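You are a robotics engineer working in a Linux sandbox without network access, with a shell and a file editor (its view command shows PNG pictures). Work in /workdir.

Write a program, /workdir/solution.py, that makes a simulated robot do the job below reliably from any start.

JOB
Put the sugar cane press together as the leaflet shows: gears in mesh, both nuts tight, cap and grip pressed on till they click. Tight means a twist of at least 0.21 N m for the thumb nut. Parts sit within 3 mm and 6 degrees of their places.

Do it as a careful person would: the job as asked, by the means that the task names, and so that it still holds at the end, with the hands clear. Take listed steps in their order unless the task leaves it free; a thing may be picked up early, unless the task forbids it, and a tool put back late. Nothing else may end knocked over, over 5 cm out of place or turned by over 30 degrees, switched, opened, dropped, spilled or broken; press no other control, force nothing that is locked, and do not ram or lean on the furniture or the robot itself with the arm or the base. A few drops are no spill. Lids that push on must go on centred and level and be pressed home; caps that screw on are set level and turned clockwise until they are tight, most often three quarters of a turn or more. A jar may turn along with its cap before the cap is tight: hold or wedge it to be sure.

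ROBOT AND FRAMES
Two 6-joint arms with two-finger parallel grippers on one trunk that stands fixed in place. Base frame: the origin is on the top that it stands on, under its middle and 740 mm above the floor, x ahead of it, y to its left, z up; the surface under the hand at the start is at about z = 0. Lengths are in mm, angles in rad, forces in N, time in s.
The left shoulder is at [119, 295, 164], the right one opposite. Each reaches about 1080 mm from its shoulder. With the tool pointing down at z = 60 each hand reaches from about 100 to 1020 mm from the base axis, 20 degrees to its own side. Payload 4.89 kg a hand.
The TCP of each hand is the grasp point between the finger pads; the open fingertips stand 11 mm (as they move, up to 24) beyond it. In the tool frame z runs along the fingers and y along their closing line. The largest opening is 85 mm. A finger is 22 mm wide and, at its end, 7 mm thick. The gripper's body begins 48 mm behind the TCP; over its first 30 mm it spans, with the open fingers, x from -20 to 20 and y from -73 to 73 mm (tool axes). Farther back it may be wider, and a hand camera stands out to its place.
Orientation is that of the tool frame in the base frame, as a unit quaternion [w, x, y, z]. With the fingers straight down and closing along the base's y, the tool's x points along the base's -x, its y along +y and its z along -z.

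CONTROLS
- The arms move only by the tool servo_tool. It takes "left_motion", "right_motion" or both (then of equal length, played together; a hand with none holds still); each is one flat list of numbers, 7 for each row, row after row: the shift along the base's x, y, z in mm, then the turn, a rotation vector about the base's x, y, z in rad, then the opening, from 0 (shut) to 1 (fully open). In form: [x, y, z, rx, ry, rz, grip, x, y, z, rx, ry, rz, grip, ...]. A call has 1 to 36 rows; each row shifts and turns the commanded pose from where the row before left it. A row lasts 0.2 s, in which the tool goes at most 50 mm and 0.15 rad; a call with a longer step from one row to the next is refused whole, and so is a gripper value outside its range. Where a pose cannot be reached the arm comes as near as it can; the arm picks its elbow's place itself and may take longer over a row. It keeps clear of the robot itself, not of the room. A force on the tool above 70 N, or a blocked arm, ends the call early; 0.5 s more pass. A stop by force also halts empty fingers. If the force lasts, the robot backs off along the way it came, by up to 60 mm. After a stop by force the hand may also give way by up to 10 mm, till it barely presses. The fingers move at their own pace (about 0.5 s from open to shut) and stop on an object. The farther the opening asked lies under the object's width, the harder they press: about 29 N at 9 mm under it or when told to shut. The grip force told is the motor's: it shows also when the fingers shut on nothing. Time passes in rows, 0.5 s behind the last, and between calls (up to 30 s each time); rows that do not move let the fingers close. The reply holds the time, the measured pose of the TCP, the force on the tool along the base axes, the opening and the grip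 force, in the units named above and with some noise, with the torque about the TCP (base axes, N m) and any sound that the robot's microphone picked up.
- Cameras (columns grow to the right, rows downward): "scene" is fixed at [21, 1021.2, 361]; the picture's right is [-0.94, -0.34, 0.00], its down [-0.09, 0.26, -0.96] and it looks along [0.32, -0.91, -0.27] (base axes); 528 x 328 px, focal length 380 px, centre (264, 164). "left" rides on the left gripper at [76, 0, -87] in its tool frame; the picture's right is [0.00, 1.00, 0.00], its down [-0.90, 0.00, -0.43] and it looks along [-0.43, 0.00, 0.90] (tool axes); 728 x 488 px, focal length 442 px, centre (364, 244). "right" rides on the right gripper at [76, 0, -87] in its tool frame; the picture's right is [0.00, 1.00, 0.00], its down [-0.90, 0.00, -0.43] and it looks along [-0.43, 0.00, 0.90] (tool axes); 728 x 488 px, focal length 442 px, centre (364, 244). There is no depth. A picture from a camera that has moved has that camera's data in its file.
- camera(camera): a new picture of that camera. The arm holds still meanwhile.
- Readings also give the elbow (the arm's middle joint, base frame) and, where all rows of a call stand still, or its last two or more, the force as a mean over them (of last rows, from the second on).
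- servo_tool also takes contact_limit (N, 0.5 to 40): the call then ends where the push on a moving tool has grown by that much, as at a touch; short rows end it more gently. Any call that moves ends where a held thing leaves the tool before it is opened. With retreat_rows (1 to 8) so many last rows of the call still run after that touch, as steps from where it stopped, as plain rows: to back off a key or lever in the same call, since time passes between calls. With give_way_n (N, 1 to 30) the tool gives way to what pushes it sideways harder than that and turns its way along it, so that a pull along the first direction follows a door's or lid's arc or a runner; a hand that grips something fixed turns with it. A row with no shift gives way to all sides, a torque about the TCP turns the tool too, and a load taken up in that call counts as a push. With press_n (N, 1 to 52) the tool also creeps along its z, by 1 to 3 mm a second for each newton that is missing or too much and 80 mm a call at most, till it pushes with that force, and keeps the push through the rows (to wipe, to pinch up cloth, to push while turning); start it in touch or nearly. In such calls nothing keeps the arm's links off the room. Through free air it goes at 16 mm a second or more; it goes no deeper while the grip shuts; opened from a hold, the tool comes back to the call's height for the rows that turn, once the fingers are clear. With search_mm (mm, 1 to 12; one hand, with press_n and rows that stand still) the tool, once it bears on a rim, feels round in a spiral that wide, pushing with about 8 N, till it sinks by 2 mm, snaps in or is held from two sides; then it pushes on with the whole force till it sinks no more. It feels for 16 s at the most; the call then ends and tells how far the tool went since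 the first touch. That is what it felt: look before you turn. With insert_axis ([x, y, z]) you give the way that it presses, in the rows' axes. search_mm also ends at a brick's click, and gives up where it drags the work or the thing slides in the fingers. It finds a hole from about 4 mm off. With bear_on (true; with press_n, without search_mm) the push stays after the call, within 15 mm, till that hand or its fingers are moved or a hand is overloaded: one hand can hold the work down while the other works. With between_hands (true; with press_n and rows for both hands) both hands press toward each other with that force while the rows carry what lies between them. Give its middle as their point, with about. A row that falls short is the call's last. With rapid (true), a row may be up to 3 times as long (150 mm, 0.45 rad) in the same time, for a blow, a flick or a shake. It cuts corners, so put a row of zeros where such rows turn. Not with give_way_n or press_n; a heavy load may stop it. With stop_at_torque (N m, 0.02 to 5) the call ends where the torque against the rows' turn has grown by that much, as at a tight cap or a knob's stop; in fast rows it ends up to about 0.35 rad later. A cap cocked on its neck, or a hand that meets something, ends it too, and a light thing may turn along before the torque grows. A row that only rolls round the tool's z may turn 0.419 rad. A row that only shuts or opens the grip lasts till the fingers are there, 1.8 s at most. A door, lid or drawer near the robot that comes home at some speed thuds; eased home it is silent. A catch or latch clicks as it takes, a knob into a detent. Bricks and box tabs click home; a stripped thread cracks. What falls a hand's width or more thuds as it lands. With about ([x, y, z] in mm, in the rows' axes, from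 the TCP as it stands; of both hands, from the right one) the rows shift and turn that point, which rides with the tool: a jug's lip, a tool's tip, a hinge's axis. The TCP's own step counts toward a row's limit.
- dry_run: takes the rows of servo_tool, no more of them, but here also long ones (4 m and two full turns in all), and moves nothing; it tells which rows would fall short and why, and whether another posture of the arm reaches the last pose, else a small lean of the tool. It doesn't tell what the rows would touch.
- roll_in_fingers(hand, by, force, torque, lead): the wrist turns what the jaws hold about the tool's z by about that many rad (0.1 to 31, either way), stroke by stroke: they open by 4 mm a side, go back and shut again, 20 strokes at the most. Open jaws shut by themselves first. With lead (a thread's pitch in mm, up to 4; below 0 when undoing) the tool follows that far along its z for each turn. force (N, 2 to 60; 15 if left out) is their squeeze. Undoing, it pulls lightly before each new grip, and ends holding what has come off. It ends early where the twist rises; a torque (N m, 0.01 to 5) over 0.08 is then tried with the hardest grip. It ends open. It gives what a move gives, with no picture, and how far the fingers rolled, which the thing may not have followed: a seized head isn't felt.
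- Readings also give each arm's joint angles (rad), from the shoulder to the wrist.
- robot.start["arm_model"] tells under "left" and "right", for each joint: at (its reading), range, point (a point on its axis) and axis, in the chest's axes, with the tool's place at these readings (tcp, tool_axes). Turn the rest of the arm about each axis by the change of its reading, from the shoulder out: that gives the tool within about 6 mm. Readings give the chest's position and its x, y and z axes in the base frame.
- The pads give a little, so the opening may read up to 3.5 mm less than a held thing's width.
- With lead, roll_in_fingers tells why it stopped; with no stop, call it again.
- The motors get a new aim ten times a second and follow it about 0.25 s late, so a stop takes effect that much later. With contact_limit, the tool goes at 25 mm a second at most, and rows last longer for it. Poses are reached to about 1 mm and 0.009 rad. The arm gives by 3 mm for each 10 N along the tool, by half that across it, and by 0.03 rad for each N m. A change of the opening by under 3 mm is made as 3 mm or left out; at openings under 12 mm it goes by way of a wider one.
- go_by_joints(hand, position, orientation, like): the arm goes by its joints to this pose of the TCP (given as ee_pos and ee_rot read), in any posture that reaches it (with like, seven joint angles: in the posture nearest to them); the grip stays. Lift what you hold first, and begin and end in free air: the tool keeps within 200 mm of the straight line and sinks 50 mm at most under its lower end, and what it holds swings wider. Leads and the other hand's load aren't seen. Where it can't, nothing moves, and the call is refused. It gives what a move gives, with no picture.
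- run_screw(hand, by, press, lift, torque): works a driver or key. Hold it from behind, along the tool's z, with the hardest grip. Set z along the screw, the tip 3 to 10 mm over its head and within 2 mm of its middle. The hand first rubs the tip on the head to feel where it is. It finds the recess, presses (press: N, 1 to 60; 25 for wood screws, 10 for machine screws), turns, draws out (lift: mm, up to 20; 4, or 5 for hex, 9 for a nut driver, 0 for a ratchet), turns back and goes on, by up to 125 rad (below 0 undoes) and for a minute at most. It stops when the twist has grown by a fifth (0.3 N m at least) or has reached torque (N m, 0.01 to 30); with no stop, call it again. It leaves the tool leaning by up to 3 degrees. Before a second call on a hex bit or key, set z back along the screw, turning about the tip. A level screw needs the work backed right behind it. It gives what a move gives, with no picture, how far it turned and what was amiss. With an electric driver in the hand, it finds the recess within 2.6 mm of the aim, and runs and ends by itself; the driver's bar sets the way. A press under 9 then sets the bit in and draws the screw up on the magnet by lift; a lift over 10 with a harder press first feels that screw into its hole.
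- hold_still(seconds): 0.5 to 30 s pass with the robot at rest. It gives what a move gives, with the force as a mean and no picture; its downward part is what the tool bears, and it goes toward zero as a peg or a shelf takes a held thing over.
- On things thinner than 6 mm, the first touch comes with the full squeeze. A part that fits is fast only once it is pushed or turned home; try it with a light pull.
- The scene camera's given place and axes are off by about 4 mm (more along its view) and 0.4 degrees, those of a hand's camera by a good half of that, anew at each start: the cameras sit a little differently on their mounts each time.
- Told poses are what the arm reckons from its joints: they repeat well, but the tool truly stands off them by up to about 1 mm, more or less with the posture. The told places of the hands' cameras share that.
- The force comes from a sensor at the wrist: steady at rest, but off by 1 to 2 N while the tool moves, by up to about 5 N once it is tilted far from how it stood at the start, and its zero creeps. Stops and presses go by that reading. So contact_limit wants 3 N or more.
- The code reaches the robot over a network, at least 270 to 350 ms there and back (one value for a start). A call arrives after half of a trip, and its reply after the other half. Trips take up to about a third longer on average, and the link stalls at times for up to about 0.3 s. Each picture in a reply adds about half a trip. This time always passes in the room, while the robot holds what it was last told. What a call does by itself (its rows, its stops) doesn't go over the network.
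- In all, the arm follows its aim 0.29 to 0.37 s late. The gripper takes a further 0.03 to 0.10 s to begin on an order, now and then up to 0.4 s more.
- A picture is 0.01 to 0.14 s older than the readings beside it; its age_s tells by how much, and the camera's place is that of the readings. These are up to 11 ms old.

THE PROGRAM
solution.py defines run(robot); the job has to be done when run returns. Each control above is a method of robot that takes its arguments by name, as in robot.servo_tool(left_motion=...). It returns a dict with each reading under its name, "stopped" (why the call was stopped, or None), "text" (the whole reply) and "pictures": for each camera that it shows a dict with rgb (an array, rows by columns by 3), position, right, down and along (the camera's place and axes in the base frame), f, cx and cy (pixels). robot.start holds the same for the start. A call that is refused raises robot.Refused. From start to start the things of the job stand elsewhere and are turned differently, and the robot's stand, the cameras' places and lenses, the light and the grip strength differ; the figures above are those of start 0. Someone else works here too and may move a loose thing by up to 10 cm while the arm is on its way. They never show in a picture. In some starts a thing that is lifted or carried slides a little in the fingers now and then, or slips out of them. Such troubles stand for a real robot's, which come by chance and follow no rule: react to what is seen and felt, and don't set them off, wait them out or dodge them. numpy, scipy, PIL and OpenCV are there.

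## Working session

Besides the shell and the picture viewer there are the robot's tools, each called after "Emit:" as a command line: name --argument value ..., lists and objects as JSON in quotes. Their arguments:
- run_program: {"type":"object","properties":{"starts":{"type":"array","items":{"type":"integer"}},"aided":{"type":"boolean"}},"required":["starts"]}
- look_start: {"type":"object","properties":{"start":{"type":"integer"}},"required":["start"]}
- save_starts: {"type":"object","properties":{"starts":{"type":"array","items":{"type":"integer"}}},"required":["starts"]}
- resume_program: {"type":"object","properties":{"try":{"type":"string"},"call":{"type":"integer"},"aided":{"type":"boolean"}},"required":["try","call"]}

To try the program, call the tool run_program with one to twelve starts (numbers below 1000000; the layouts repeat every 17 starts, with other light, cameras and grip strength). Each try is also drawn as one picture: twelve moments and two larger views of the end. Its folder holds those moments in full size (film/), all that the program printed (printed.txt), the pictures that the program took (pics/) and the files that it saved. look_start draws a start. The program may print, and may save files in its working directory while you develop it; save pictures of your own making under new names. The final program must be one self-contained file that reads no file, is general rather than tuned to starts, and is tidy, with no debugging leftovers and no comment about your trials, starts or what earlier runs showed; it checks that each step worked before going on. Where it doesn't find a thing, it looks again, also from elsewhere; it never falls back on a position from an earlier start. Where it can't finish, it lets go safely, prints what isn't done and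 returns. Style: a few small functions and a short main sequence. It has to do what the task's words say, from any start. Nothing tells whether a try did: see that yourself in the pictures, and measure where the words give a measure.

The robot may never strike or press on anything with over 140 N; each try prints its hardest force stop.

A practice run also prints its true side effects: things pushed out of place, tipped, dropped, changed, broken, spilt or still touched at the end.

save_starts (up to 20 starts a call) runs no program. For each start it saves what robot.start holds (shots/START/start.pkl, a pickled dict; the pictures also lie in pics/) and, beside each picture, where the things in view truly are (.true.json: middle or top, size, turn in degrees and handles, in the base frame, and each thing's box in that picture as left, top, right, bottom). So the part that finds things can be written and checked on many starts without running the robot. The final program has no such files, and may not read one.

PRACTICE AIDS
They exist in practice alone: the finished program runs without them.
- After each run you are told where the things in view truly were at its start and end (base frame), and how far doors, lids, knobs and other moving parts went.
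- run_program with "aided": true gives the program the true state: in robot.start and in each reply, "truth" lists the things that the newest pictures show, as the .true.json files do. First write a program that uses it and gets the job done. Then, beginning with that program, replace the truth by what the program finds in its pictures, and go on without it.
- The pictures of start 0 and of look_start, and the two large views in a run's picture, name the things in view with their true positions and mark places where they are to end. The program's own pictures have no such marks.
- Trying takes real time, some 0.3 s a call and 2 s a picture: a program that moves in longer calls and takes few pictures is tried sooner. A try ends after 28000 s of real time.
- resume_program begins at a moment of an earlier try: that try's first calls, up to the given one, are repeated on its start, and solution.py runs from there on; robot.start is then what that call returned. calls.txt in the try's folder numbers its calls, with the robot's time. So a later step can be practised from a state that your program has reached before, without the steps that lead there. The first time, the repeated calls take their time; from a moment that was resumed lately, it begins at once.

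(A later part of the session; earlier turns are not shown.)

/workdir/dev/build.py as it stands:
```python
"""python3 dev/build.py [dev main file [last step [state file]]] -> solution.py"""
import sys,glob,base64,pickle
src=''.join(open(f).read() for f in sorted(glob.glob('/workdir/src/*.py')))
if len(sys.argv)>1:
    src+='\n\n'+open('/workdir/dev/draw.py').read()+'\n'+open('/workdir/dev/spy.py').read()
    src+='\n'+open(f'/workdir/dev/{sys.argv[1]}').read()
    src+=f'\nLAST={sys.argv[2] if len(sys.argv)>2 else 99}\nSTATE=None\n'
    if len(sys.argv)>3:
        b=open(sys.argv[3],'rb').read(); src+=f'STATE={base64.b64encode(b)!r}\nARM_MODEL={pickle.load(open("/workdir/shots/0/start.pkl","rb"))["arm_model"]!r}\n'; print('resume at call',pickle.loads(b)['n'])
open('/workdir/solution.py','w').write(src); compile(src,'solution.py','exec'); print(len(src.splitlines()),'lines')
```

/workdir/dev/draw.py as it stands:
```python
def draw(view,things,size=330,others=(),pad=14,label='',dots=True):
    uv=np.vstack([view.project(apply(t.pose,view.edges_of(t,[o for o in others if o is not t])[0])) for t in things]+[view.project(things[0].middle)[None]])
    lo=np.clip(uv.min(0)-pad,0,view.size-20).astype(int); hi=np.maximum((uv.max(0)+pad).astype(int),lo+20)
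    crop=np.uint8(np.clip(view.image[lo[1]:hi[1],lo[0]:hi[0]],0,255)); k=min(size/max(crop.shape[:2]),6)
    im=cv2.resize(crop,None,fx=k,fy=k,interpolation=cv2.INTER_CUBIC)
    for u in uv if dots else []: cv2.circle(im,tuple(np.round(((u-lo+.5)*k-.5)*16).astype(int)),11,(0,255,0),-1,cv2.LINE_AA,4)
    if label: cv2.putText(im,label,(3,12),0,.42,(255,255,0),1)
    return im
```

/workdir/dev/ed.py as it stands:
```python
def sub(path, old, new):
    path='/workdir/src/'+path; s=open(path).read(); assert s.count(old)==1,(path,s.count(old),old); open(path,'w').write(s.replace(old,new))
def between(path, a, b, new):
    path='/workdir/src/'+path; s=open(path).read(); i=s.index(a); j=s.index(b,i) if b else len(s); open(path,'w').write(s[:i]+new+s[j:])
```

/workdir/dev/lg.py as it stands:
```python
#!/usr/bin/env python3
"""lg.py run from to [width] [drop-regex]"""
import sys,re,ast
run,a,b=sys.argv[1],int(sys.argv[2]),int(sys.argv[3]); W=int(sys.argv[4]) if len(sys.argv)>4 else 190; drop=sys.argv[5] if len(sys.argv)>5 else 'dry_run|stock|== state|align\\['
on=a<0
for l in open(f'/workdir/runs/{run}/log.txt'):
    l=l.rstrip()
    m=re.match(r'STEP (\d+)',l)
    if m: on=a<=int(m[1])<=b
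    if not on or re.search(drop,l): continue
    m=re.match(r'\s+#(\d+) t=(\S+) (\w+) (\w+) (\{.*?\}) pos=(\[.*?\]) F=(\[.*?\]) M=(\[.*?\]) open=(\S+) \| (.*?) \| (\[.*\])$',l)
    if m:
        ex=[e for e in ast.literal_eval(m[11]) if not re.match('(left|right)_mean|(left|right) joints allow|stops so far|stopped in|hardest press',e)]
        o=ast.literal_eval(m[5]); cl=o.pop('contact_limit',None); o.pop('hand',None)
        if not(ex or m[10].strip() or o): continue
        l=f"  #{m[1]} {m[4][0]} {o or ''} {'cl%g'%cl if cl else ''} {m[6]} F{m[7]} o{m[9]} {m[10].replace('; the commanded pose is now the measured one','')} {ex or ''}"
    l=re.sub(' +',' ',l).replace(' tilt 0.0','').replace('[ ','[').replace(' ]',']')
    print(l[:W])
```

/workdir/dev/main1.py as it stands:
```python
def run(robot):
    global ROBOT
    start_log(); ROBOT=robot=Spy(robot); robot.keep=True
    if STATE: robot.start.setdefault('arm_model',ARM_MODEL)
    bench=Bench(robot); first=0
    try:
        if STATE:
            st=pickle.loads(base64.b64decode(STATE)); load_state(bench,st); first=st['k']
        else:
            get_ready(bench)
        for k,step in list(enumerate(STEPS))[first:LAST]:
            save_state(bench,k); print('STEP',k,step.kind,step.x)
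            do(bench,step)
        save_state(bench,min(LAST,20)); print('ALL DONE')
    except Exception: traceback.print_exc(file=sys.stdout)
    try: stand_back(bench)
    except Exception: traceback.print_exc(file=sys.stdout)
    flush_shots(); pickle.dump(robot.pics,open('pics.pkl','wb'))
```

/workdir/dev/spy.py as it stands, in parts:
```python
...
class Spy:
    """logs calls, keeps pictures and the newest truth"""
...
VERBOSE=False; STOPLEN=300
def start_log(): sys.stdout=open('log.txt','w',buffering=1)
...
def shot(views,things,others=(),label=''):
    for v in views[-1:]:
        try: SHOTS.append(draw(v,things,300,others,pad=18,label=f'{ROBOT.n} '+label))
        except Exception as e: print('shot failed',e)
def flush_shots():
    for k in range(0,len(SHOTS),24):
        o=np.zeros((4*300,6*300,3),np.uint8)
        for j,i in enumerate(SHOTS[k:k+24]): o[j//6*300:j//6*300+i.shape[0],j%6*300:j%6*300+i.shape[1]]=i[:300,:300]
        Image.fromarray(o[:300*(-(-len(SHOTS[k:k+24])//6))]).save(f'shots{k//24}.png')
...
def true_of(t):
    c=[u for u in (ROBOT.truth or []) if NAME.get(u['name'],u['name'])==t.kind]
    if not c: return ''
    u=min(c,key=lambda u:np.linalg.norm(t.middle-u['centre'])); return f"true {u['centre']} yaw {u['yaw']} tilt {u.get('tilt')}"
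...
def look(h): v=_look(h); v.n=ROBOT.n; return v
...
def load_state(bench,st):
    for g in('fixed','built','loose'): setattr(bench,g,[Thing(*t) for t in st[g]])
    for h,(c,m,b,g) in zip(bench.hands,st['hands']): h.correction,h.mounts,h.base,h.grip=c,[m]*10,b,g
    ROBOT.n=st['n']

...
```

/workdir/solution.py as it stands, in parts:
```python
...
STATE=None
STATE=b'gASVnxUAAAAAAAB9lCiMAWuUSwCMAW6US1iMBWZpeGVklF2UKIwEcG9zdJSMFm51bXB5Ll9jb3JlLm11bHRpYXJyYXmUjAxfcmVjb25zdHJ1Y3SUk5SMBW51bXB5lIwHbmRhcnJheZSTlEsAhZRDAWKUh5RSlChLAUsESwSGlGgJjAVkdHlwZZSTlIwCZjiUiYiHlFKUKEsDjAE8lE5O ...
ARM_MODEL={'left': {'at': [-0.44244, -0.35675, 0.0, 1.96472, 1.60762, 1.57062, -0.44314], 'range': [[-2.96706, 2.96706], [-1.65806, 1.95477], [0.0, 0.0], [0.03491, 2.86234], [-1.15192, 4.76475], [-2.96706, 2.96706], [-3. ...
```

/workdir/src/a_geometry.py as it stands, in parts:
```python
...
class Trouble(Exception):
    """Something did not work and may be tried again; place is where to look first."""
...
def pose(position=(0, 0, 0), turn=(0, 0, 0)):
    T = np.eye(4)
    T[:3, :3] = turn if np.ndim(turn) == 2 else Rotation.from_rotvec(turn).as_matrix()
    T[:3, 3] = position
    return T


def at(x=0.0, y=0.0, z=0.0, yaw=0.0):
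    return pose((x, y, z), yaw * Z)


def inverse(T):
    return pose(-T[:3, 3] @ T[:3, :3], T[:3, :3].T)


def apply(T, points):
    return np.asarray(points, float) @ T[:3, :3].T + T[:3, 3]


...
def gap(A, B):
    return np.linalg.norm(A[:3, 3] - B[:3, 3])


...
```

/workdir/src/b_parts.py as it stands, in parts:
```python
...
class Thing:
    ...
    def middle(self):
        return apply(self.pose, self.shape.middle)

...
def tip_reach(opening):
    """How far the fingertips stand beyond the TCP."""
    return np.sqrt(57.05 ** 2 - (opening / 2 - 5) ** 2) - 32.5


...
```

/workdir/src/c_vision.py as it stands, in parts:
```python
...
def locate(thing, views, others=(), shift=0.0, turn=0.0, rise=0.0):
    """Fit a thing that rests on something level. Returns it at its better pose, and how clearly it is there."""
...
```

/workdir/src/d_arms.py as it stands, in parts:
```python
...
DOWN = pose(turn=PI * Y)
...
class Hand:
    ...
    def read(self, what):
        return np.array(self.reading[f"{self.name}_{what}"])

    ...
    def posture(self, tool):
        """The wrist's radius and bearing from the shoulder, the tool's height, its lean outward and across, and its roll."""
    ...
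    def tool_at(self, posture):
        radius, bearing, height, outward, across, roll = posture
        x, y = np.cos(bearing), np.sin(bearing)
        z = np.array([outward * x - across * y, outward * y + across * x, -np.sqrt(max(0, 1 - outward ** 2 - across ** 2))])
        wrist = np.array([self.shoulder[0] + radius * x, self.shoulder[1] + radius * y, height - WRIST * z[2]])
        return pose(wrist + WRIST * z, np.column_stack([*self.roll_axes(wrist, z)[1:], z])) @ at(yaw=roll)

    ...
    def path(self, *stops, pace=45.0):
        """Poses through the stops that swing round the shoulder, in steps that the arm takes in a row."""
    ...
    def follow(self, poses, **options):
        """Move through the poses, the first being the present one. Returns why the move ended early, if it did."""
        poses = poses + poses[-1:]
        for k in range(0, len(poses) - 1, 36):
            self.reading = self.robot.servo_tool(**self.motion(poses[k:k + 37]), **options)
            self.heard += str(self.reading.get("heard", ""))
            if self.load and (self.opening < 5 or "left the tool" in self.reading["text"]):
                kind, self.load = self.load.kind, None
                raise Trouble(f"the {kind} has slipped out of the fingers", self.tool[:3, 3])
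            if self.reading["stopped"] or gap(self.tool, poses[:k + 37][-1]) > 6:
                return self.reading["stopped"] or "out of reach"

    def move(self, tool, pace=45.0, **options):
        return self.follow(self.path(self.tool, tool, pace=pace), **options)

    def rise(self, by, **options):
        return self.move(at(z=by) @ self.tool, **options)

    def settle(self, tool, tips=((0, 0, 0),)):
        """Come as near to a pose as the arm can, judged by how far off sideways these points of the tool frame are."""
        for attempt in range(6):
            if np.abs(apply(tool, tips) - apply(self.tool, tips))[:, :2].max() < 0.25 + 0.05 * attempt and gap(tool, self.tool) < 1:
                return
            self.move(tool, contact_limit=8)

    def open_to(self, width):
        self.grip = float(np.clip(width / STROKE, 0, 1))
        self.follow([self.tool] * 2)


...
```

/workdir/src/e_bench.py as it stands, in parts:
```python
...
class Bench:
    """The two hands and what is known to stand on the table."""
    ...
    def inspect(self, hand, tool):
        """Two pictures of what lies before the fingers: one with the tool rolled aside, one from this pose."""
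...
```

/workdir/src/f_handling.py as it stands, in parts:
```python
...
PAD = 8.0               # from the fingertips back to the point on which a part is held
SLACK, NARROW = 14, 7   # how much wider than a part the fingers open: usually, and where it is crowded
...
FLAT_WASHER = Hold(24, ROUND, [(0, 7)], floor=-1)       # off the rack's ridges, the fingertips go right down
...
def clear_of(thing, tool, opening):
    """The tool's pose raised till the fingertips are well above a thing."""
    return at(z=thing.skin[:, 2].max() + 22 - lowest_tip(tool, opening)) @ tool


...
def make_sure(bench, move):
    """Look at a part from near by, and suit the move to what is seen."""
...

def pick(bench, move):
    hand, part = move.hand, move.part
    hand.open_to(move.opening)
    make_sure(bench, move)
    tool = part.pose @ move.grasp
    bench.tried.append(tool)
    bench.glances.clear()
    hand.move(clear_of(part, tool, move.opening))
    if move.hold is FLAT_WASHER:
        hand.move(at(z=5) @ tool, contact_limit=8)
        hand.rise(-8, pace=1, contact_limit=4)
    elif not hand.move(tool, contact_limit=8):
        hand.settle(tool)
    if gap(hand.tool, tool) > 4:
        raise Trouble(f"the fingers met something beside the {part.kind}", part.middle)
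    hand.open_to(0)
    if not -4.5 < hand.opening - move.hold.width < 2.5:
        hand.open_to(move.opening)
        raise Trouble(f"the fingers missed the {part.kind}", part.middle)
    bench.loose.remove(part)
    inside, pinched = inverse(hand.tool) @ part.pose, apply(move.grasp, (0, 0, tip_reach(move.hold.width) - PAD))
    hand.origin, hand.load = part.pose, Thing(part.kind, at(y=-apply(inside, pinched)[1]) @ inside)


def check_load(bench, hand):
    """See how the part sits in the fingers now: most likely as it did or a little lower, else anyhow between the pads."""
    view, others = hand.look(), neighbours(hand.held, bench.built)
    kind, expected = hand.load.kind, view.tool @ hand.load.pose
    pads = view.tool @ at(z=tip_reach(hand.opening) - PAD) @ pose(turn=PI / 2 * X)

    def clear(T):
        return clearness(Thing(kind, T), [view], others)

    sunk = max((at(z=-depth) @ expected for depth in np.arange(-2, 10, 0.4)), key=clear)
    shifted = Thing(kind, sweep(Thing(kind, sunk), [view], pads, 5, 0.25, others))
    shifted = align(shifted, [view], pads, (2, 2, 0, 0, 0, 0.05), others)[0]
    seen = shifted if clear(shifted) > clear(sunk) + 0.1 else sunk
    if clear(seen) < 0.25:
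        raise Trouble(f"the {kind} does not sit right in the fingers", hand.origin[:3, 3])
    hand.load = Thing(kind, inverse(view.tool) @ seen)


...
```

```bash
cd /workdir; sed -E 's/\| \[.*(joints allow|mean force).*$//; s/servo_tool left//; s/stopped in row ([0-9]+) \(left hand\): /row \1 /' runs/021_start10/log.txt | cut -c1-200
```

```text
   #89 t=344.3  {} pos=[374.9, 508.0, 50.5] F=[-0.8, 0.1, 0.2] M=[0.0, -0.13, 0.02] open=38.3 |  
TRY 31 0 20
   #90 t=345.9  {} pos=[374.9, 508.0, 50.5] F=[-0.6, 0.3, 0.0] M=[-0.03, -0.09, 0.02] open=31.3 |  
   #93 t=348.8  {} pos=[375.3, 508.6, 47.6] F=[-1.0, -0.1, -0.1] M=[0.02, -0.15, 0.01] open=31.3 |  
   #96 t=354.8  {} pos=[375.4, 508.7, 47.7] F=[-0.6, 0.0, 0.0] M=[-0.01, -0.09, 0.03] open=31.3 |  
washer mid [375.36 509.39   1.  ] yaw 0.0 tilt 0.0 0.6226160029229083 true [376.0, 509.0, 1.0] yaw 78.0 tilt 180
   #98 t=357.9  {'contact_limit': 8} pos=[375.7, 509.1, 29.0] F=[-0.6, 0.1, -0.3] M=[-0.02, -0.07, 0.02] open=31.3 |  
   #99 t=359.3  {'contact_limit': 8} pos=[375.1, 510.1, 29.3] F=[-0.5, -0.1, -0.2] M=[0.02, -0.08, 0.02] open=31.3 |  
   #100 t=360.7  {'contact_limit': 8} pos=[375.5, 509.0, 29.0] F=[-0.3, -0.1, -0.1] M=[0.03, -0.06, 0.02] open=31.3 |  
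   #101 t=362.2  {'contact_limit': 8} pos=[375.5, 508.9, 28.1] F=[-0.8, 0.0, -0.5] M=[0.01, -0.11, 0.02] open=31.3 |  
   #102 t=363.6  {'contact_limit': 8} pos=[375.2, 509.9, 29.3] F=[-0.3, -0.5, -0.6] M=[0.08, -0.05, 0.02] open=31.3 |  
   #103 t=365.1  {'contact_limit': 8} pos=[375.4, 509.2, 29.3] F=[-0.9, -0.1, -0.8] M=[0.03, -0.14, 0.02] open=31.3 |  
   #104 t=367.9  {'contact_limit': 3} pos=[375.3, 509.2, 23.3] F=[-0.4, 0.1, 0.4] M=[0.0, -0.05, 0.01] open=31.3 | touch 
tilt [0.   0.   0.12]
   #105 t=370.0  {} pos=[375.5, 509.3, 23.8] F=[-0.9, -0.3, 2.0] M=[0.04, -0.09, 0.01] open=23.5 |  
   #106 t=371.4  {} pos=[375.5, 509.3, 23.8] F=[-0.8, -0.2, 2.3] M=[0.01, -0.06, 0.02] open=23.5 |  
   #107 t=372.8  {} pos=[375.2, 509.2, 34.0] F=[-0.4, -0.6, -0.7] M=[0.09, -0.06, 0.01] open=20.0 | row 3 the held thing left the tool; the commanded pose is now the measured one 

   #109 t=375.0  {} pos=[375.2, 509.2, 34.0] F=[-0.5, -0.4, -0.9] M=[0.07, -0.08, 0.02] open=38.0 |  
   #110 t=376.5  {} pos=[375.2, 509.1, 54.4] F=[-0.8, -0.5, -1.0] M=[0.07, -0.11, 0.0] open=38.0 |  
TRY 31 0 0
   #111 t=378.1  {} pos=[375.2, 509.1, 54.5] F=[-0.9, -0.4, -1.1] M=[0.07, -0.14, 0.01] open=30.7 |  
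   #114 t=384.9  {} pos=[375.0, 509.4, 47.5] F=[0.1, 0.0, 0.2] M=[0.0, 0.01, 0.03] open=30.7 |  
   #117 t=391.0  {} pos=[375.3, 509.1, 47.4] F=[-0.6, -0.2, -0.2] M=[0.05, -0.09, 0.01] open=30.7 |  
washer mid [373.99 508.99   1.  ] yaw 0.0 tilt 0.0 0.6085639240119723 
   #119 t=394.1  {'contact_limit': 8} pos=[374.4, 509.0, 29.2] F=[-0.7, -0.1, 0.1] M=[0.0, -0.11, 0.02] open=30.7 |  
   #120 t=395.6  {'contact_limit': 8} pos=[373.2, 508.5, 29.2] F=[-0.3, 0.1, -0.2] M=[-0.01, -0.06, 0.02] open=30.7 |  
   #121 t=397.0  {'contact_limit': 8} pos=[374.4, 509.1, 28.6] F=[-0.5, -0.2, -0.4] M=[0.03, -0.07, 0.01] open=30.7 |  
   #122 t=398.4  {'contact_limit': 8} pos=[374.2, 509.0, 28.5] F=[-0.9, -0.3, -0.4] M=[0.06, -0.12, 0.01] open=30.7 |  
   #123 t=401.4  {'contact_limit': 3} pos=[374.5, 509.2, 23.1] F=[-0.2, 0.0, 0.6] M=[0.04, -0.06, 0.01] open=30.7 | touch 
tilt [ 0.07 -0.09 -0.28]
   #124 t=403.0  {} pos=[374.7, 509.4, 25.7] F=[0.3, -0.8, 6.5] M=[-0.03, -0.1, 0.02] open=0.0 |  
   #125 t=404.4  {} pos=[374.7, 509.4, 25.7] F=[0.5, -1.0, 6.6] M=[0.01, -0.08, 0.02] open=0.0 |  
   #126 t=405.9  {} pos=[374.1, 509.2, 35.9] F=[-0.8, -0.1, -0.8] M=[0.01, -0.12, 0.01] open=0.0 | row 4 the held thing left the tool; the commanded pose is now the measured one 
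true [372.0, 509.0, 1.0] yaw 73.0 tilt 180
   #128 t=408.0  {} pos=[374.2, 509.2, 36.0] F=[-0.7, -0.2, -0.9] M=[0.03, -0.11, 0.0] open=38.0 |  
   #129 t=409.5  {} pos=[374.0, 509.0, 55.9] F=[-0.5, -0.4, -1.2] M=[0.05, -0.06, 0.01] open=38.0 |  
TRY 31 1 20
   #130 t=411.1  {} pos=[374.0, 508.9, 55.8] F=[-0.7, -0.6, -1.1] M=[0.08, -0.09, 0.01] open=30.7 |  
   #133 t=415.8  {} pos=[373.9, 508.8, 48.3] F=[-0.6, -0.2, -0.2] M=[0.03, -0.08, 0.02] open=30.7 |  
   #136 t=421.1  {} pos=[373.7, 508.8, 47.7] F=[-0.4, -0.3, 0.1] M=[0.04, -0.05, 0.02] open=30.7 |  
washer mid [371.37 509.02   1.  ] yaw 0.0 tilt 0.0 0.5802696078431373 true [372.0, 509.0, 1.0] yaw 73.0 tilt 180
   #138 t=424.0  {'contact_limit': 8} pos=[371.5, 509.0, 29.3] F=[-0.4, 0.0, -0.2] M=[0.0, -0.06, 0.01] open=30.7 |  
   #139 t=426.8  {'contact_limit': 3} pos=[371.3, 509.0, 23.4] F=[-0.6, 0.0, 0.1] M=[0.02, -0.11, 0.02] open=30.7 | touch 
tilt [0.1  0.05 0.06]
   #140 t=428.2  {} pos=[371.4, 509.2, 24.4] F=[-0.6, -0.1, -0.3] M=[0.04, -0.09, 0.01] open=30.7 |  
   #141 t=430.6  {} pos=[371.9, 509.1, 25.6] F=[-0.5, -1.1, 4.1] M=[0.05, 0.02, 0.02] open=20.3 |  
   #142 t=432.0  {} pos=[371.9, 509.2, 25.6] F=[-0.8, -0.8, 4.2] M=[0.03, -0.02, 0.02] open=20.3 |  
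   #143 t=434.5  {} pos=[371.6, 509.1, 49.6] F=[-0.6, -0.1, -0.9] M=[0.02, -0.08, 0.01] open=20.3 |  
true [371.0, 509.0, 1.0] yaw 74.0 tilt 180
   #145 t=436.8  {} pos=[371.7, 509.1, 49.5] F=[-0.7, -0.4, -0.8] M=[0.05, -0.1, 0.0] open=38.3 |  
   #146 t=438.2  {} pos=[371.4, 509.1, 69.8] F=[-0.3, 0.0, -0.7] M=[0.01, -0.05, 0.01] open=38.3 |  
TRY 31 0 20
   #147 t=439.8  {} pos=[371.5, 509.2, 69.8] F=[-0.4, -0.1, -1.0] M=[0.02, -0.06, 0.01] open=31.6 |  
   #150 t=444.4  {} pos=[371.8, 509.5, 47.1] F=[-0.2, -0.5, -0.2] M=[0.06, -0.05, 0.02] open=31.3 |  
   #153 t=449.7  {} pos=[371.2, 507.9, 48.0] F=[-0.2, -0.3, -0.1] M=[0.04, -0.03, 0.02] open=31.3 |  
washer mid [371.05 510.03   1.  ] yaw 0.0 tilt 0.0 0.6597607596497719 true [371.0, 509.0, 1.0] yaw 74.0 tilt 180
   #155 t=452.7  {'contact_limit': 8} pos=[370.4, 510.3, 28.8] F=[-0.2, -0.6, 0.1] M=[0.09, -0.05, 0.03] open=31.3 |  
   #156 t=454.1  {'contact_limit': 8} pos=[371.6, 510.6, 28.6] F=[-0.5, -0.6, -0.2] M=[0.09, -0.08, 0.02] open=31.3 |  
   #157 t=455.6  {'contact_limit': 8} pos=[370.7, 509.5, 29.6] F=[-0.6, -0.3, -0.6] M=[0.05, -0.08, 0.03] open=31.6 |  
   #158 t=457.1  {'contact_limit': 8} pos=[370.9, 510.2, 28.9] F=[-0.3, 0.0, -0.4] M=[0.0, -0.07, 0.02] open=31.3 |  
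   #159 t=459.9  {'contact_limit': 3} pos=[370.6, 510.0, 23.3] F=[0.0, -0.2, -0.1] M=[0.04, -0.03, 0.01] open=31.6 | touch 
tilt [-0.36  0.03  0.12]
   #160 t=461.8  {} pos=[370.8, 510.2, 25.5] F=[0.0, -0.4, 0.6] M=[0.08, -0.03, 0.01] open=20.3 | row 2 the held thing left the tool; the commanded pose is now the measured one 
   #161 t=463.3  {} pos=[370.7, 510.2, 25.5] F=[-0.4, -0.6, 0.5] M=[0.09, -0.05, 0.02] open=20.3 |  
   #162 t=465.9  {} pos=[370.8, 510.5, 50.7] F=[-0.2, -0.5, -0.6] M=[0.08, -0.04, 0.01] open=20.3 |  
true [371.0, 510.0, 1.0] yaw 70.0 tilt 180
   #164 t=468.1  {} pos=[370.8, 510.4, 50.6] F=[-0.2, -0.4, -1.0] M=[0.08, -0.04, 0.02] open=38.3 |  
   #165 t=469.6  {} pos=[370.6, 509.9, 70.3] F=[0.0, -0.1, -0.5] M=[0.03, 0.0, 0.01] open=38.3 |  
TRY 31 0 0
   #166 t=471.2  {} pos=[370.6, 509.9, 70.2] F=[-0.1, 0.2, -0.7] M=[-0.03, -0.01, 0.01] open=31.6 |  
   #169 t=474.9  {} pos=[371.2, 510.2, 47.9] F=[-0.3, 0.0, 0.2] M=[0.0, -0.04, 0.03] open=31.6 |  
   #172 t=479.4  {} pos=[371.4, 510.3, 47.7] F=[-0.3, -0.1, 0.0] M=[0.0, -0.05, 0.02] open=31.6 |  
washer mid [370.49 510.49   1.  ] yaw 0.0 tilt 0.0 0.6008113590263692 true [371.0, 510.0, 1.0] yaw 70.0 tilt 180
   #174 t=482.5  {'contact_limit': 8} pos=[371.0, 510.1, 28.8] F=[-0.2, -0.3, -0.3] M=[0.05, -0.03, 0.02] open=31.6 |  
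   #175 t=483.9  {'contact_limit': 8} pos=[370.5, 511.0, 28.7] F=[-0.5, -0.2, -0.3] M=[0.03, -0.07, 0.02] open=31.6 |  
   #176 t=485.4  {'contact_limit': 8} pos=[369.4, 510.8, 29.6] F=[-0.4, -0.4, -0.4] M=[0.07, -0.05, 0.02] open=31.6 |  
   #177 t=486.8  {'contact_limit': 8} pos=[370.7, 510.1, 28.5] F=[0.1, 0.0, -1.0] M=[0.01, 0.01, 0.02] open=31.6 |  
   #178 t=489.6  {'contact_limit': 3} pos=[370.9, 510.4, 23.3] F=[0.3, -0.2, 0.6] M=[0.02, 0.01, 0.02] open=31.6 | touch 
tilt [-0.23 -0.01  0.2 ]
   #179 t=490.9  {} pos=[371.0, 510.2, 25.1] F=[-1.1, -0.9, 5.7] M=[0.01, -0.03, 0.01] open=0.0 | row 1 the force on the tool passed its limit at 70 N (the readings are from after the stop); the comma
   #180 t=492.3  {} pos=[371.0, 510.2, 25.1] F=[-0.7, -0.6, 5.8] M=[-0.02, 0.0, 0.02] open=0.0 |  
   #181 t=494.8  {} pos=[371.2, 510.2, 49.4] F=[-0.1, 0.0, -1.1] M=[0.0, -0.04, 0.01] open=0.0 |  

   #183 t=497.0  {} pos=[371.2, 510.2, 49.3] F=[-0.2, 0.1, -1.1] M=[0.0, -0.03, 0.01] open=38.0 |  
   #184 t=498.5  {} pos=[371.2, 510.2, 69.5] F=[-0.4, -0.4, -0.9] M=[0.06, -0.06, 0.01] open=38.0 |  
TRY 31 1 0
   #185 t=500.1  {} pos=[371.3, 510.2, 69.5] F=[-0.4, -0.6, -0.8] M=[0.08, -0.06, 0.0] open=30.7 |  
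   #188 t=504.6  {} pos=[369.9, 510.3, 47.3] F=[0.0, -0.2, 0.2] M=[0.03, 0.0, 0.03] open=30.7 |  
   #191 t=510.7  {} pos=[369.7, 510.2, 47.7] F=[-0.2, -0.4, 0.0] M=[0.06, -0.04, 0.03] open=30.7 |  
washer mid [369.98 495.99   1.  ] yaw 0.0 tilt 0.0 0.5220846233230133 
   #193 t=514.0  {'contact_limit': 8} pos=[370.3, 496.0, 29.1] F=[-0.4, 0.4, 0.2] M=[-0.04, -0.06, 0.03] open=30.7 |  
   #194 t=515.4  {'contact_limit': 8} pos=[370.4, 496.1, 29.3] F=[-0.5, 0.4, 0.0] M=[-0.06, -0.07, 0.03] open=30.7 |  
   #195 t=516.9  {'contact_limit': 8} pos=[369.7, 495.6, 28.3] F=[-0.1, 0.3, -0.1] M=[-0.04, -0.03, 0.01] open=30.7 |  
   #196 t=518.3  {'contact_limit': 8} pos=[369.5, 496.5, 29.5] F=[-0.5, 0.0, -0.3] M=[-0.01, -0.08, 0.02] open=30.7 |  
   #197 t=519.8  {'contact_limit': 8} pos=[370.4, 496.1, 28.6] F=[-0.6, -0.1, 0.2] M=[0.01, -0.1, 0.02] open=30.7 |  
   #198 t=522.8  {'contact_limit': 3} pos=[370.8, 496.2, 23.3] F=[0.0, -0.3, 0.1] M=[0.02, 0.0, 0.04] open=30.7 | touch 
tilt [ 0.02  0.11 -0.13]
   #199 t=524.2  {} pos=[370.5, 496.3, 24.1] F=[0.1, -0.1, -0.7] M=[0.02, 0.0, 0.02] open=30.7 |  
   #200 t=525.3  {} pos=[370.6, 496.3, 25.6] F=[-1.1, -0.7, 4.0] M=[0.01, -0.02, 0.02] open=0.0 | row 1 the force on the tool passed its limit at 70 N (the readings are from after the stop); the comma
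   #201 t=526.8  {} pos=[370.6, 496.3, 25.6] F=[-1.3, -0.8, 4.0] M=[0.01, -0.04, 0.02] open=0.0 |  
   #202 t=528.1  {} pos=[370.8, 496.2, 36.8] F=[-0.7, -0.2, -0.2] M=[0.03, -0.11, 0.02] open=0.0 | row 4 the held thing left the tool; the commanded pose is now the measured one 
true [370.0, 496.0, 1.0] yaw 74.0 tilt 180
   #204 t=530.5  {} pos=[370.7, 496.2, 37.0] F=[-0.5, -0.1, -0.2] M=[0.02, -0.09, 0.0] open=38.0 |  
   #205 t=531.9  {} pos=[370.3, 495.9, 57.1] F=[0.0, -0.2, -0.8] M=[0.03, -0.01, 0.0] open=38.0 |  
```

```bash
cd /workdir; cat > dev/main3.py <<'E'
"""dev only: pinch a washer from the bare table"""
TESTS=[(23.6,0,0),(23.2,0,0),(22.6,0,0),(23.2,2,0),(22.6,2,0),(22,4,0),(23.2,0,.5),(22.6,1,.5),(20,1,.5),(23.2,0,.25),(22.6,1,.8),(23.6,1,0),(23.2,1,0)]
def run(robot):
    global ROBOT, VERBOSE
    start_log(); ROBOT=robot=Spy(robot); robot.keep=True
    robot.start.setdefault('arm_model',ARM_MODEL)
    bench=Bench(robot); load_state(bench,pickle.loads(base64.b64decode(STATE))); hand=bench.hands[0]
    def st(): return f"z{hand.tool[2,3]:.1f} F{hand.read('ft_force')[2]:.1f} o{hand.opening} g{hand.read('grip_force')} {'LEFT' if 'left the tool' in hand.reading['text'] else ''}|"
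    try:
        part=min((t for t in bench.loose if t.kind=='washer'),key=lambda t:-t.middle[1]); part.pose=at(375.3,508.7,0)
        for k,(to,deeper,lean) in enumerate(TESTS):
            wide=31; out=[]
            hand.open_to(wide)
            tool=hand.tool_at((*hand.posture(pose(part.middle)@DOWN)[:2],24,0,0,.1*k-.6))
            views=bench.inspect(hand,clear_of(part,tool,wide))
            seen,clear=locate(part,views,[t for t in bench.things if t is not part],shift=15); part.pose=seen.pose
            tool[:2,3]=seen.middle[:2]
            if lean:
                tool=tool@at(z=24)@pose(turn=lean*Y)@at(z=-24)
                tip=min(apply(tool,[(x,0,24) for x in(-8,8)]),key=lambda p:p[2]); tool[:3,3]+=seen.middle-tip
            hand.move(at(z=8)@tool,contact_limit=8); hand.settle(at(z=8)@tool)
            hand.rise(-14,pace=.8,contact_limit=3); out.append(st())
            hand.open_to(to+3.6); out.append(st())
            if deeper: hand.rise(-deeper); out.append(st())
            hand.open_to(to); out.append('shut '+st())
            hand.rise(deeper+3,pace=1); out.append('up '+st())
            hand.rise(22,pace=5); out.append(st()); v=hand.look(); shot([v],[Thing('washer',at(z=25)@part.pose)],[],f'{to} {deeper} {lean}')
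            print('TRY',to,deeper,lean,f'{clear:.2f}',*out,true_of(part))
            hand.rise(-24,pace=3,contact_limit=4)
            hand.open_to(38); hand.rise(20)
    except Exception: traceback.print_exc(file=sys.stdout)
    flush_shots()
E
python3 dev/build.py main3.py 0 runs/020_start10/state0.pkl
```

```text
resume at call 88
1645 lines
```

Emit:
resume_program --try "020_start10" --call 178 --aided true

```text
start 10: the program ran to its end; ended at 828 s after 281 calls; force stops 0; side effects: none; picture: runs/022_start10/film.png
truly, at the start (base frame, mm): side roller middle [323.0, 320.0, 58.0], turned -160.0 degrees; drive roller middle [493.0, 44.0, 67.0], turned -84.0 degrees; side roller middle [559.0, 265.0, 58.0], turned -37.0 degrees; spacer tube middle [323.0, 470.0, 52.0], turned -83.0 degrees; washer middle [310.0, 579.0, 18.0], turned -83.0 degrees; spacer tube middle [330.0, 410.0, 52.0], turned -83.0 degrees; washer middle [316.0, 529.0, 18.0], turned -83.0 degrees; top plate middle [475.0, -146.0, 5.0], turned -68.0 degrees; bronze bushing middle [226.0, 399.0, 7.0], turned -178.0 degrees; gear wheel middle [465.0, 663.0, 7.0], turned -50.0 degrees; bronze bushing middle [346.0, -104.0, 7.0], turned -98.0 degrees; gear wheel middle [240.0, 320.0, 7.0], turned 177.0 degrees; bronze bushing middle [247.0, 221.0, 7.0], turned 62.0 degrees; gear wheel middle [451.0, 305.0, 7.0], turned -7.0 degrees; press crank middle [520.0, 159.0, 20.0], turned 0.0 degrees; thumb nut middle [485.0, 237.0, 7.0], turned -145.0 degrees
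truly, at the end (base frame, mm): side roller middle [323.0, 320.0, 58.0], turned -160.0 degrees; side roller middle [559.0, 265.0, 58.0], turned -37.0 degrees; spacer tube middle [322.0, 470.0, 52.0], turned -83.0 degrees; washer middle [367.0, 511.0, 1.0], turned 79.0 degrees; spacer tube middle [329.0, 410.0, 52.0], turned -83.0 degrees; washer middle [315.0, 529.0, 18.0], turned -83.0 degrees; top plate middle [475.0, -146.0, 5.0], turned -68.0 degrees; bronze bushing middle [226.0, 399.0, 7.0], turned -178.0 degrees; gear wheel middle [465.0, 663.0, 7.0], turned -50.0 degrees; gear wheel middle [240.0, 320.0, 7.0], turned 177.0 degrees; bronze bushing middle [247.0, 221.0, 7.0], turned 62.0 degrees; press crank middle [520.0, 159.0, 20.0], turned 0.0 degrees; crank grip middle [635.0, -193.0, 13.0], turned 133.0 degrees; parts board middle [318.0, 495.0, 13.0], turned -83.0 degrees; roller holder middle [500.0, 470.0, 10.0], turned -90.0 degrees
```

```bash
cd /workdir; grep -v '^   #' runs/022_start10/log.txt | cut -c1-260
```

```text
TRY 23.6 0 0 0.59 z23.3 F0.3 o31.3 g0.0 | z23.6 F0.9 o27.3 g0.1 | shut z24.1 F3.0 o22.9 g3.3 | up z26.3 F-1.1 o24.4 g0.0 | z48.0 F-0.5 o24.4 g0.0 | true [376.0, 509.0, 1.0] yaw 75.0 tilt 180
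TRY 23.2 0 0 0.59 z23.1 F0.3 o31.3 g0.0 | z23.4 F1.1 o27.3 g0.2 | shut z23.6 F0.4 o23.2 g0.0 | up z26.5 F-0.7 o23.2 g0.0 | z48.2 F-1.0 o23.2 g0.0 | true [376.0, 509.0, 1.0] yaw 74.0 tilt 180
TRY 22.6 0 0 0.61 z23.2 F0.7 o31.3 g0.0 | z23.6 F0.8 o26.4 g0.0 | shut z24.4 F2.5 o23.2 g2.3 | up z26.3 F-0.5 o22.3 g0.1 | z48.6 F-0.8 o22.3 g0.0 | true [375.0, 509.0, 1.0] yaw 73.0 tilt 180
TRY 23.2 2 0 0.58 z23.2 F0.3 o31.6 g0.1 | z23.5 F1.4 o26.4 g0.1 | z23.5 F6.2 o26.4 g0.4 | shut z23.7 F6.3 o23.5 g8.0 | up z25.5 F-0.6 o23.5 g8.0 | z47.7 F-0.7 o23.5 g8.2 | true [375.0, 509.0, 25.0] yaw 72.0 tilt 180
TRY 22.6 2 0 0.56 z23.3 F0.7 o30.7 g0.1 | z23.6 F1.4 o26.1 g0.5 | z23.5 F6.1 o26.1 g0.0 | shut z23.7 F7.0 o24.1 g10.3 | up z25.7 F-0.2 o24.1 g9.5 | z48.1 F-1.0 o23.5 g9.3 | true [375.0, 509.0, 25.0] yaw 72.0 tilt 180
TRY 22 4 0 0.58 z23.2 F0.5 o30.7 g0.0 | z23.5 F1.5 o26.1 g0.3 | z23.4 F12.4 o26.1 g1.1 | shut z23.6 F12.9 o23.5 g4.6 | up z26.2 F-0.3 o21.5 g0.0 | z48.4 F-0.1 o21.5 g0.1 | true [375.0, 510.0, 1.0] yaw 76.0 tilt 180
TRY 23.2 0 0.5 0.62 z25.6 F0.3 o30.7 g0.1 | z25.8 F0.0 o26.7 g0.1 | shut z26.2 F0.8 o22.0 g4.1 | up z28.9 F-1.3 o21.5 g2.7 | z50.9 F-1.7 o21.5 g2.8 | true [374.0, 509.0, 25.0] yaw 76.0 tilt 179
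TRY 22.6 1 0.5 0.64 z25.5 F0.1 o31.6 g0.0 | z25.8 F0.4 o26.4 g0.3 | z25.8 F2.4 o26.4 g0.1 | shut z26.0 F4.1 o22.0 g3.8 | up z28.0 F-1.0 o23.5 g0.0 | z50.1 F-1.3 o23.5 g0.1 | 
TRY 20 1 0.5 0.61 z25.6 F-0.2 o31.6 g0.0 | z26.1 F0.7 o23.5 g0.9 | z26.0 F2.8 o23.5 g0.3 | shut z27.5 F5.5 o19.7 g4.0 | up z28.1 F-1.0 o20.9 g0.1 LEFT| z49.7 F-1.5 o20.9 g0.0 | true [370.0, 509.0, 1.0] yaw 78.0 tilt 180
TRY 23.2 0 0.25 0.65 z25.5 F0.2 o30.7 g0.0 | z25.8 F0.7 o26.7 g0.0 | shut z26.0 F0.6 o22.9 g0.3 | up z28.4 F-0.7 o22.9 g0.0 | z50.8 F-1.2 o22.9 g0.0 | true [369.0, 510.0, 1.0] yaw 78.0 tilt 180
TRY 22.6 1 0.8 0.60 z24.0 F-0.1 o30.7 g0.0 | z24.2 F0.4 o26.1 g0.3 | z24.2 F3.1 o26.1 g0.0 | shut z24.2 F2.0 o23.5 g0.1 | up z27.0 F-1.2 o23.5 g0.0 | z48.9 F-1.7 o23.5 g0.1 | 
TRY 23.6 1 0 0.56 z23.1 F0.3 o30.7 g0.1 | z23.4 F1.4 o27.5 g0.0 | z23.3 F3.5 o27.5 g0.1 | shut z24.3 F6.2 o22.9 g5.3 | up z25.6 F-0.2 o24.9 g0.1 | z48.4 F-0.8 o24.9 g0.1 | true [368.0, 510.0, 1.0] yaw 79.0 tilt 180
TRY 23.2 1 0 0.58 z23.4 F0.4 o30.7 g0.1 | z23.7 F0.8 o26.7 g0.2 | z23.7 F3.0 o26.7 g0.1 | shut z23.9 F3.1 o22.9 g5.3 | up z26.5 F-0.4 o22.9 g5.6 | z48.2 F-0.5 o22.9 g5.5 | true [367.0, 511.0, 26.0] yaw 79.0 tilt 180
```

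```bash
cd /workdir; python3 - <<'E'
import sys; sys.path.insert(0,'dev')
from ed import *
between('f_handling.py','def pick(bench, move):','def check_load','''def pinch(hand, tool, width):
    """Take something thin off a flat top: with the fingertips pressed down beside it, and shut only just enough."""
    hand.open_to(width + NARROW)
    hand.move(at(z=6) @ tool, contact_limit=8)
    hand.settle(at(z=6) @ tool)
    hand.rise(-10, pace=0.8, contact_limit=3)
    hand.open_to(width + 2.6)
    hand.rise(-2)
    hand.open_to(width - 1.1)


def pick(bench, move):
    hand, part = move.hand, move.part
    hand.open_to(move.opening)
    make_sure(bench, move)
    tool = part.pose @ move.grasp
    bench.tried.append(tool)
    bench.glances.clear()
    hand.move(clear_of(part, tool, move.opening))
    if move.hold is FLAT_WASHER:
        pinch(hand, tool, move.hold.width)
    else:
        if not hand.move(tool, contact_limit=8):
            hand.settle(tool)
        if gap(hand.tool, tool) > 4:
            raise Trouble(f"the fingers met something beside the {part.kind}", part.middle)
        hand.open_to(0)
    if not -4.5 < hand.opening - move.hold.width < 2.5:
        hand.open_to(move.opening)
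        raise Trouble(f"the fingers missed the {part.kind}", part.middle)
    bench.loose.remove(part)
    inside, pinched = inverse(hand.tool) @ part.pose, apply(move.grasp, (0, 0, tip_reach(move.hold.width) - PAD))
    hand.origin, hand.load = part.pose, Thing(part.kind, at(y=-apply(inside, pinched)[1]) @ inside)


''')
sub('d_arms.py','''            if self.load and (self.opening < 5 or "left the tool" in self.reading["text"]):
''','''            if self.load and (self.opening < 5 or self.read("grip_force") < 1.5 or "left the tool" in self.reading["text"]):
''')
E
python3 dev/build.py main1.py 99 runs/019_start6/state19.pkl
```

```text
resume at call 722
1642 lines
```

Emit:
resume_program --try "019_start6" --call 722 --aided true

```text
start 6: the program ran to its end; ended at 2148 s after 87 calls; force stops 0; side effects: none; picture: runs/023_start6/film.png
truly, at the start (base frame, mm): juice pan middle [388.0, -390.0, 8.0], turned -84.0 degrees; side roller middle [528.0, -76.0, 58.0], turned -87.0 degrees; drive roller middle [579.0, 313.0, 67.0], turned 100.0 degrees; side roller middle [539.0, 6.0, 58.0], turned -19.0 degrees; spacer tube middle [390.0, 239.0, 52.0], turned -96.0 degrees; spacer tube middle [384.0, 179.0, 52.0], turned -96.0 degrees; top plate middle [578.0, -412.0, 5.0], turned 62.0 degrees; bronze bushing middle [272.0, 28.0, 7.0], turned 151.0 degrees; gear wheel middle [276.0, 443.0, 7.0], turned 51.0 degrees; bronze bushing middle [266.0, -467.0, 7.0], turned -8.0 degrees; gear wheel middle [287.0, 329.0, 7.0], turned 176.0 degrees; gear wheel middle [298.0, 100.0, 7.0], turned 86.0 degrees; press crank middle [270.0, -60.0, 20.0], turned 20.0 degrees; thumb nut middle [165.0, 97.0, 7.0], turned -27.0 degrees; thumb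 nut middle [462.0, -129.0, 7.0], turned -66.0 degrees; crank grip middle [247.0, -132.0, 13.0], turned -16.0 degrees
truly, at the end (base frame, mm): juice pan middle [364.0, -50.0, 38.0], turned -90.0 degrees; side roller middle [380.0, -3.0, 90.0], turned -62.0 degrees; drive roller middle [380.0, -50.0, 99.0], turned 27.0 degrees; side roller middle [380.0, -98.0, 90.0], turned -51.0 degrees; spacer tube middle [380.0, 68.0, 74.0], turned -66.0 degrees; spacer tube middle [380.0, -168.0, 74.0], turned -124.0 degrees; top plate middle [380.0, -50.0, 124.0], turned 90.0 degrees; gear wheel middle [380.0, -98.0, 140.0], turned -59.0 degrees; gear wheel middle [379.0, -50.0, 140.0], turned 79.0 degrees; gear wheel middle [380.0, -2.0, 140.0], turned 178.0 degrees; press crank middle [379.0, -102.0, 168.0], turned -91.0 degrees; thumb nut middle [380.0, 68.0, 138.0], turned -103.0 degrees; thumb nut middle [380.0, -168.0, 138.0], turned -95.0 degrees; crank grip middle [378.0, -155.0, 188.0], turned -132.0 degrees; shaft cap middle [379.0, -50.0, 166.0], turned -152.0 degrees; roller holder middle [500.0, 270.0, 10.0], turned -90.0 degrees
```

```bash
cd /workdir; python3 dev/lg.py 023_start6 0 99 230 '== state'
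```

```text
STEP 19 grip 105.0
 plan: none [] 2cpu
 plan: none ['grip mid [247.24 -132.65 12.47] yaw -15.9 tilt 90.0'] 3cpu
 plan: none ['grip mid [247.24 -132.65 12.47] yaw -15.9 tilt 90.0'] 4cpu
 #725 plan right grip mid [247.24 -132.65 12.47] yaw -15.9 tilt 90.0 from [346.89 0.96 28.52 0. -0. 0.84] room [5.85 25. inf] to [236.5 51.26 28.52] [0. -0. -0.1] room [15.85 25. inf] 7cpu
 #733 examine grip mid [246.41 -132.35 12.47] yaw -16.0 tilt 90.0 moved [-0.83 0.29 -0.] 0deg clear 0.64
 #747 r cl4 [236.4, 51.9, 28.8] F[0.0, -0.7, 1.1] o24.8 touch 
 #747 let go grip mid [229.79 40.16 13.12] yaw 25.2 tilt 89.8
 plan: none [] 12cpu
 #752 plan left grip mid [230. 40. 12.47] yaw 60.0 tilt 90.0 from [352.34 -0.82 28.83 0.15 -0.48 1.68] room [3.69 21.24 46.59] to [230. -116.36 52.03] [-0.84 0.19 0.21] room [25. 25. inf] 15cpu
 #760 examine grip mid [229.03 42.1 12.47] yaw 60.2 tilt 90.0 moved [-0.97 2.1 0.] 0deg clear 0.66 true [228.0, 42.0, 13.0] yaw 150.0 tilt 90
 #766 load moved [-1.04 -0. 0.6] 0.0deg
 #768 let go grip mid [229.77 -99.84 34.1] yaw 89.8 tilt 0.1
 #773 plan right grip mid [230. -100. 31.] yaw 90.0 from [362.22 1.08 59.05 0. -0. -0.08] room [25. 25. inf] to [380.07 -155.35 216.86] [0. -0. 0.1] room [23.02 25. inf] 19cpu
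 #781 locate[see_mate] crank mid [378.4 -101.34 168.1] yaw -91.0 moved [-1.28 0.18 1.54] clear 0.67 true [379.0, -102.0, 168.0] yaw -91.0 tilt 1
 #789 examine grip mid [228.88 -99.46 31.] yaw 90.0 moved [-1.12 0.54 0.] 0deg clear 0.60 true [229.0, -99.0, 31.0] yaw -101.0 tilt 0
 #803 entered turn 0 above seat [-0.13 0.21 24.5]
 #805 r {'press_n': 15} [377.9, -155.4, 215.5] F[-0.1, -2.4, 12.0] o24.8 ['heard=snap']
 #805 let go grip mid [378.14 -155.33 187.7] yaw 59.6 tilt 0.7
ALL DONE
```

View /workdir/runs/023_start6/film.png

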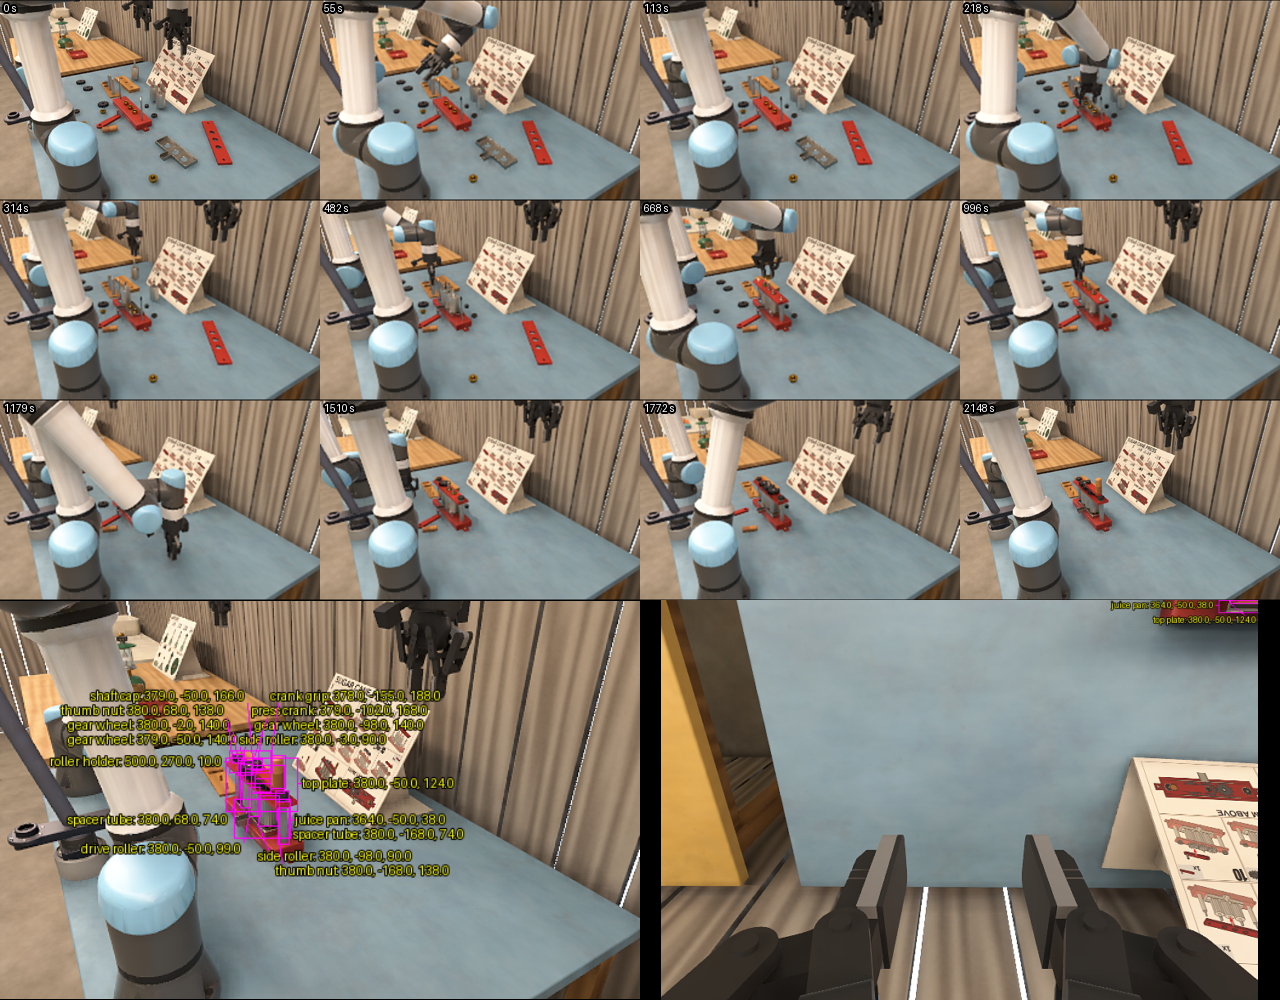

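```bash
cd /workdir; grep -E '#(76[5-8]|80[0-6]) ' runs/023_start6/log.txt | cut -c1-300; ls start0 start0/pics pics | head -60
```

```text
   #765 t=2060.2 servo_tool left {} pos=[229.7, -116.3, 66.0] F=[0.1, 1.1, -3.2] M=[0.34, 0.02, -0.01] open=24.8 |  | ["left joints allow a turn about the tool's z of=[1.222, -3.142]"]
  #766 load moved [-1.04 -0.    0.6 ] 0.0deg
   #767 t=2063.1 servo_tool left {'contact_limit': 4} pos=[229.5, -116.2, 58.7] F=[0.4, 0.9, -2.9] M=[0.3, 0.07, 0.04] open=24.8 |  | ["left joints allow a turn about the tool's z of=[1.222, -3.142]"]
   #768 t=2067.1 servo_tool left {'contact_limit': 4} pos=[229.6, -116.2, 56.4] F=[0.7, 0.9, -2.7] M=[0.29, 0.07, 0.06] open=24.8 |  | ["left joints allow a turn about the tool's z of=[0.0, -3.142]"]
  #768 let go grip mid [229.77 -99.84  34.1 ] yaw 89.8 tilt 0.1
   #800 t=2126.6 servo_tool right {'contact_limit': 8} pos=[377.1, -154.6, 248.5] F=[0.1, -0.5, 0.0] M=[0.08, 0.01, -0.03] open=24.8 |  | ["right joints allow a turn about the tool's z of=[2.967, -3.142]"]
   #801 t=2128.0 servo_tool right {'contact_limit': 8} pos=[377.6, -156.0, 248.4] F=[0.3, -0.3, -0.2] M=[0.04, 0.04, -0.03] open=24.8 |  | ["right joints allow a turn about the tool's z of=[2.967, -3.142]"]
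   #802 t=2129.4 servo_tool right {'contact_limit': 8} pos=[377.4, -154.6, 248.1] F=[0.3, -0.4, -0.4] M=[0.05, 0.04, -0.03] open=24.8 |  | ["right joints allow a turn about the tool's z of=[2.967, -3.142]"]
   #803 t=2132.7 servo_tool right {'contact_limit': 4} pos=[377.0, -155.2, 241.1] F=[0.1, -0.5, 0.0] M=[0.06, -0.01, 0.0] open=24.8 |  | ["right joints allow a turn about the tool's z of=[2.967, -3.142]"]
  #803 entered turn 0 above seat [-0.13  0.21 24.5 ]
   #804 t=2136.0 servo_tool right {'contact_limit': 7} pos=[377.5, -155.1, 217.5] F=[-0.1, -0.6, 1.8] M=[0.06, -0.03, -0.02] open=24.8 |  | ["right joints allow a turn about the tool's z of=[2.967, -3.142]"]
   #805 t=2138.7 servo_tool right {'press_n': 15} pos=[377.9, -155.4, 215.5] F=[-0.1, -2.4, 12.0] M=[0.08, -0.06, -0.02] open=24.8 |  | ['left_mean force=[0.5, 0.07, -0.26]', 'right_mean force=[-0.62, -2.85, 12.26]', "right joints allow a turn about the tool's z of=[2.967, -3.142]", 'heard=snap']
  #805 let go grip mid [ 378.14 -155.33  187.7 ] yaw 59.6 tilt 0.7
   #806 t=2141.2 servo_tool right {} pos=[377.8, -155.5, 216.2] F=[-0.1, -0.4, 0.0] M=[0.07, -0.03, -0.01] open=41.2 |  | ['left_mean force=[0.48, 0.01, -0.25]', 'right_mean force=[0.03, -0.44, 0.15]', "right joints allow a turn about the tool's z of=[2.967, -3.142]"]
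pics:
leaf.png
leaf0.png
leaf1.png
leaf2.png
leaf3.png
leaf4.png
leaf5.png
leaf6.png
leaf7.png
leaf8.png
leafall.png
m.png
m1.png
m2.png

start0:
pics

start0/pics:
000_left.json
000_left.png
000_right.json
000_right.png
000_scene.json
000_scene.png
```

```bash
cd /workdir; python3 dev/build.py main1.py 99
```

```text
1640 lines
```

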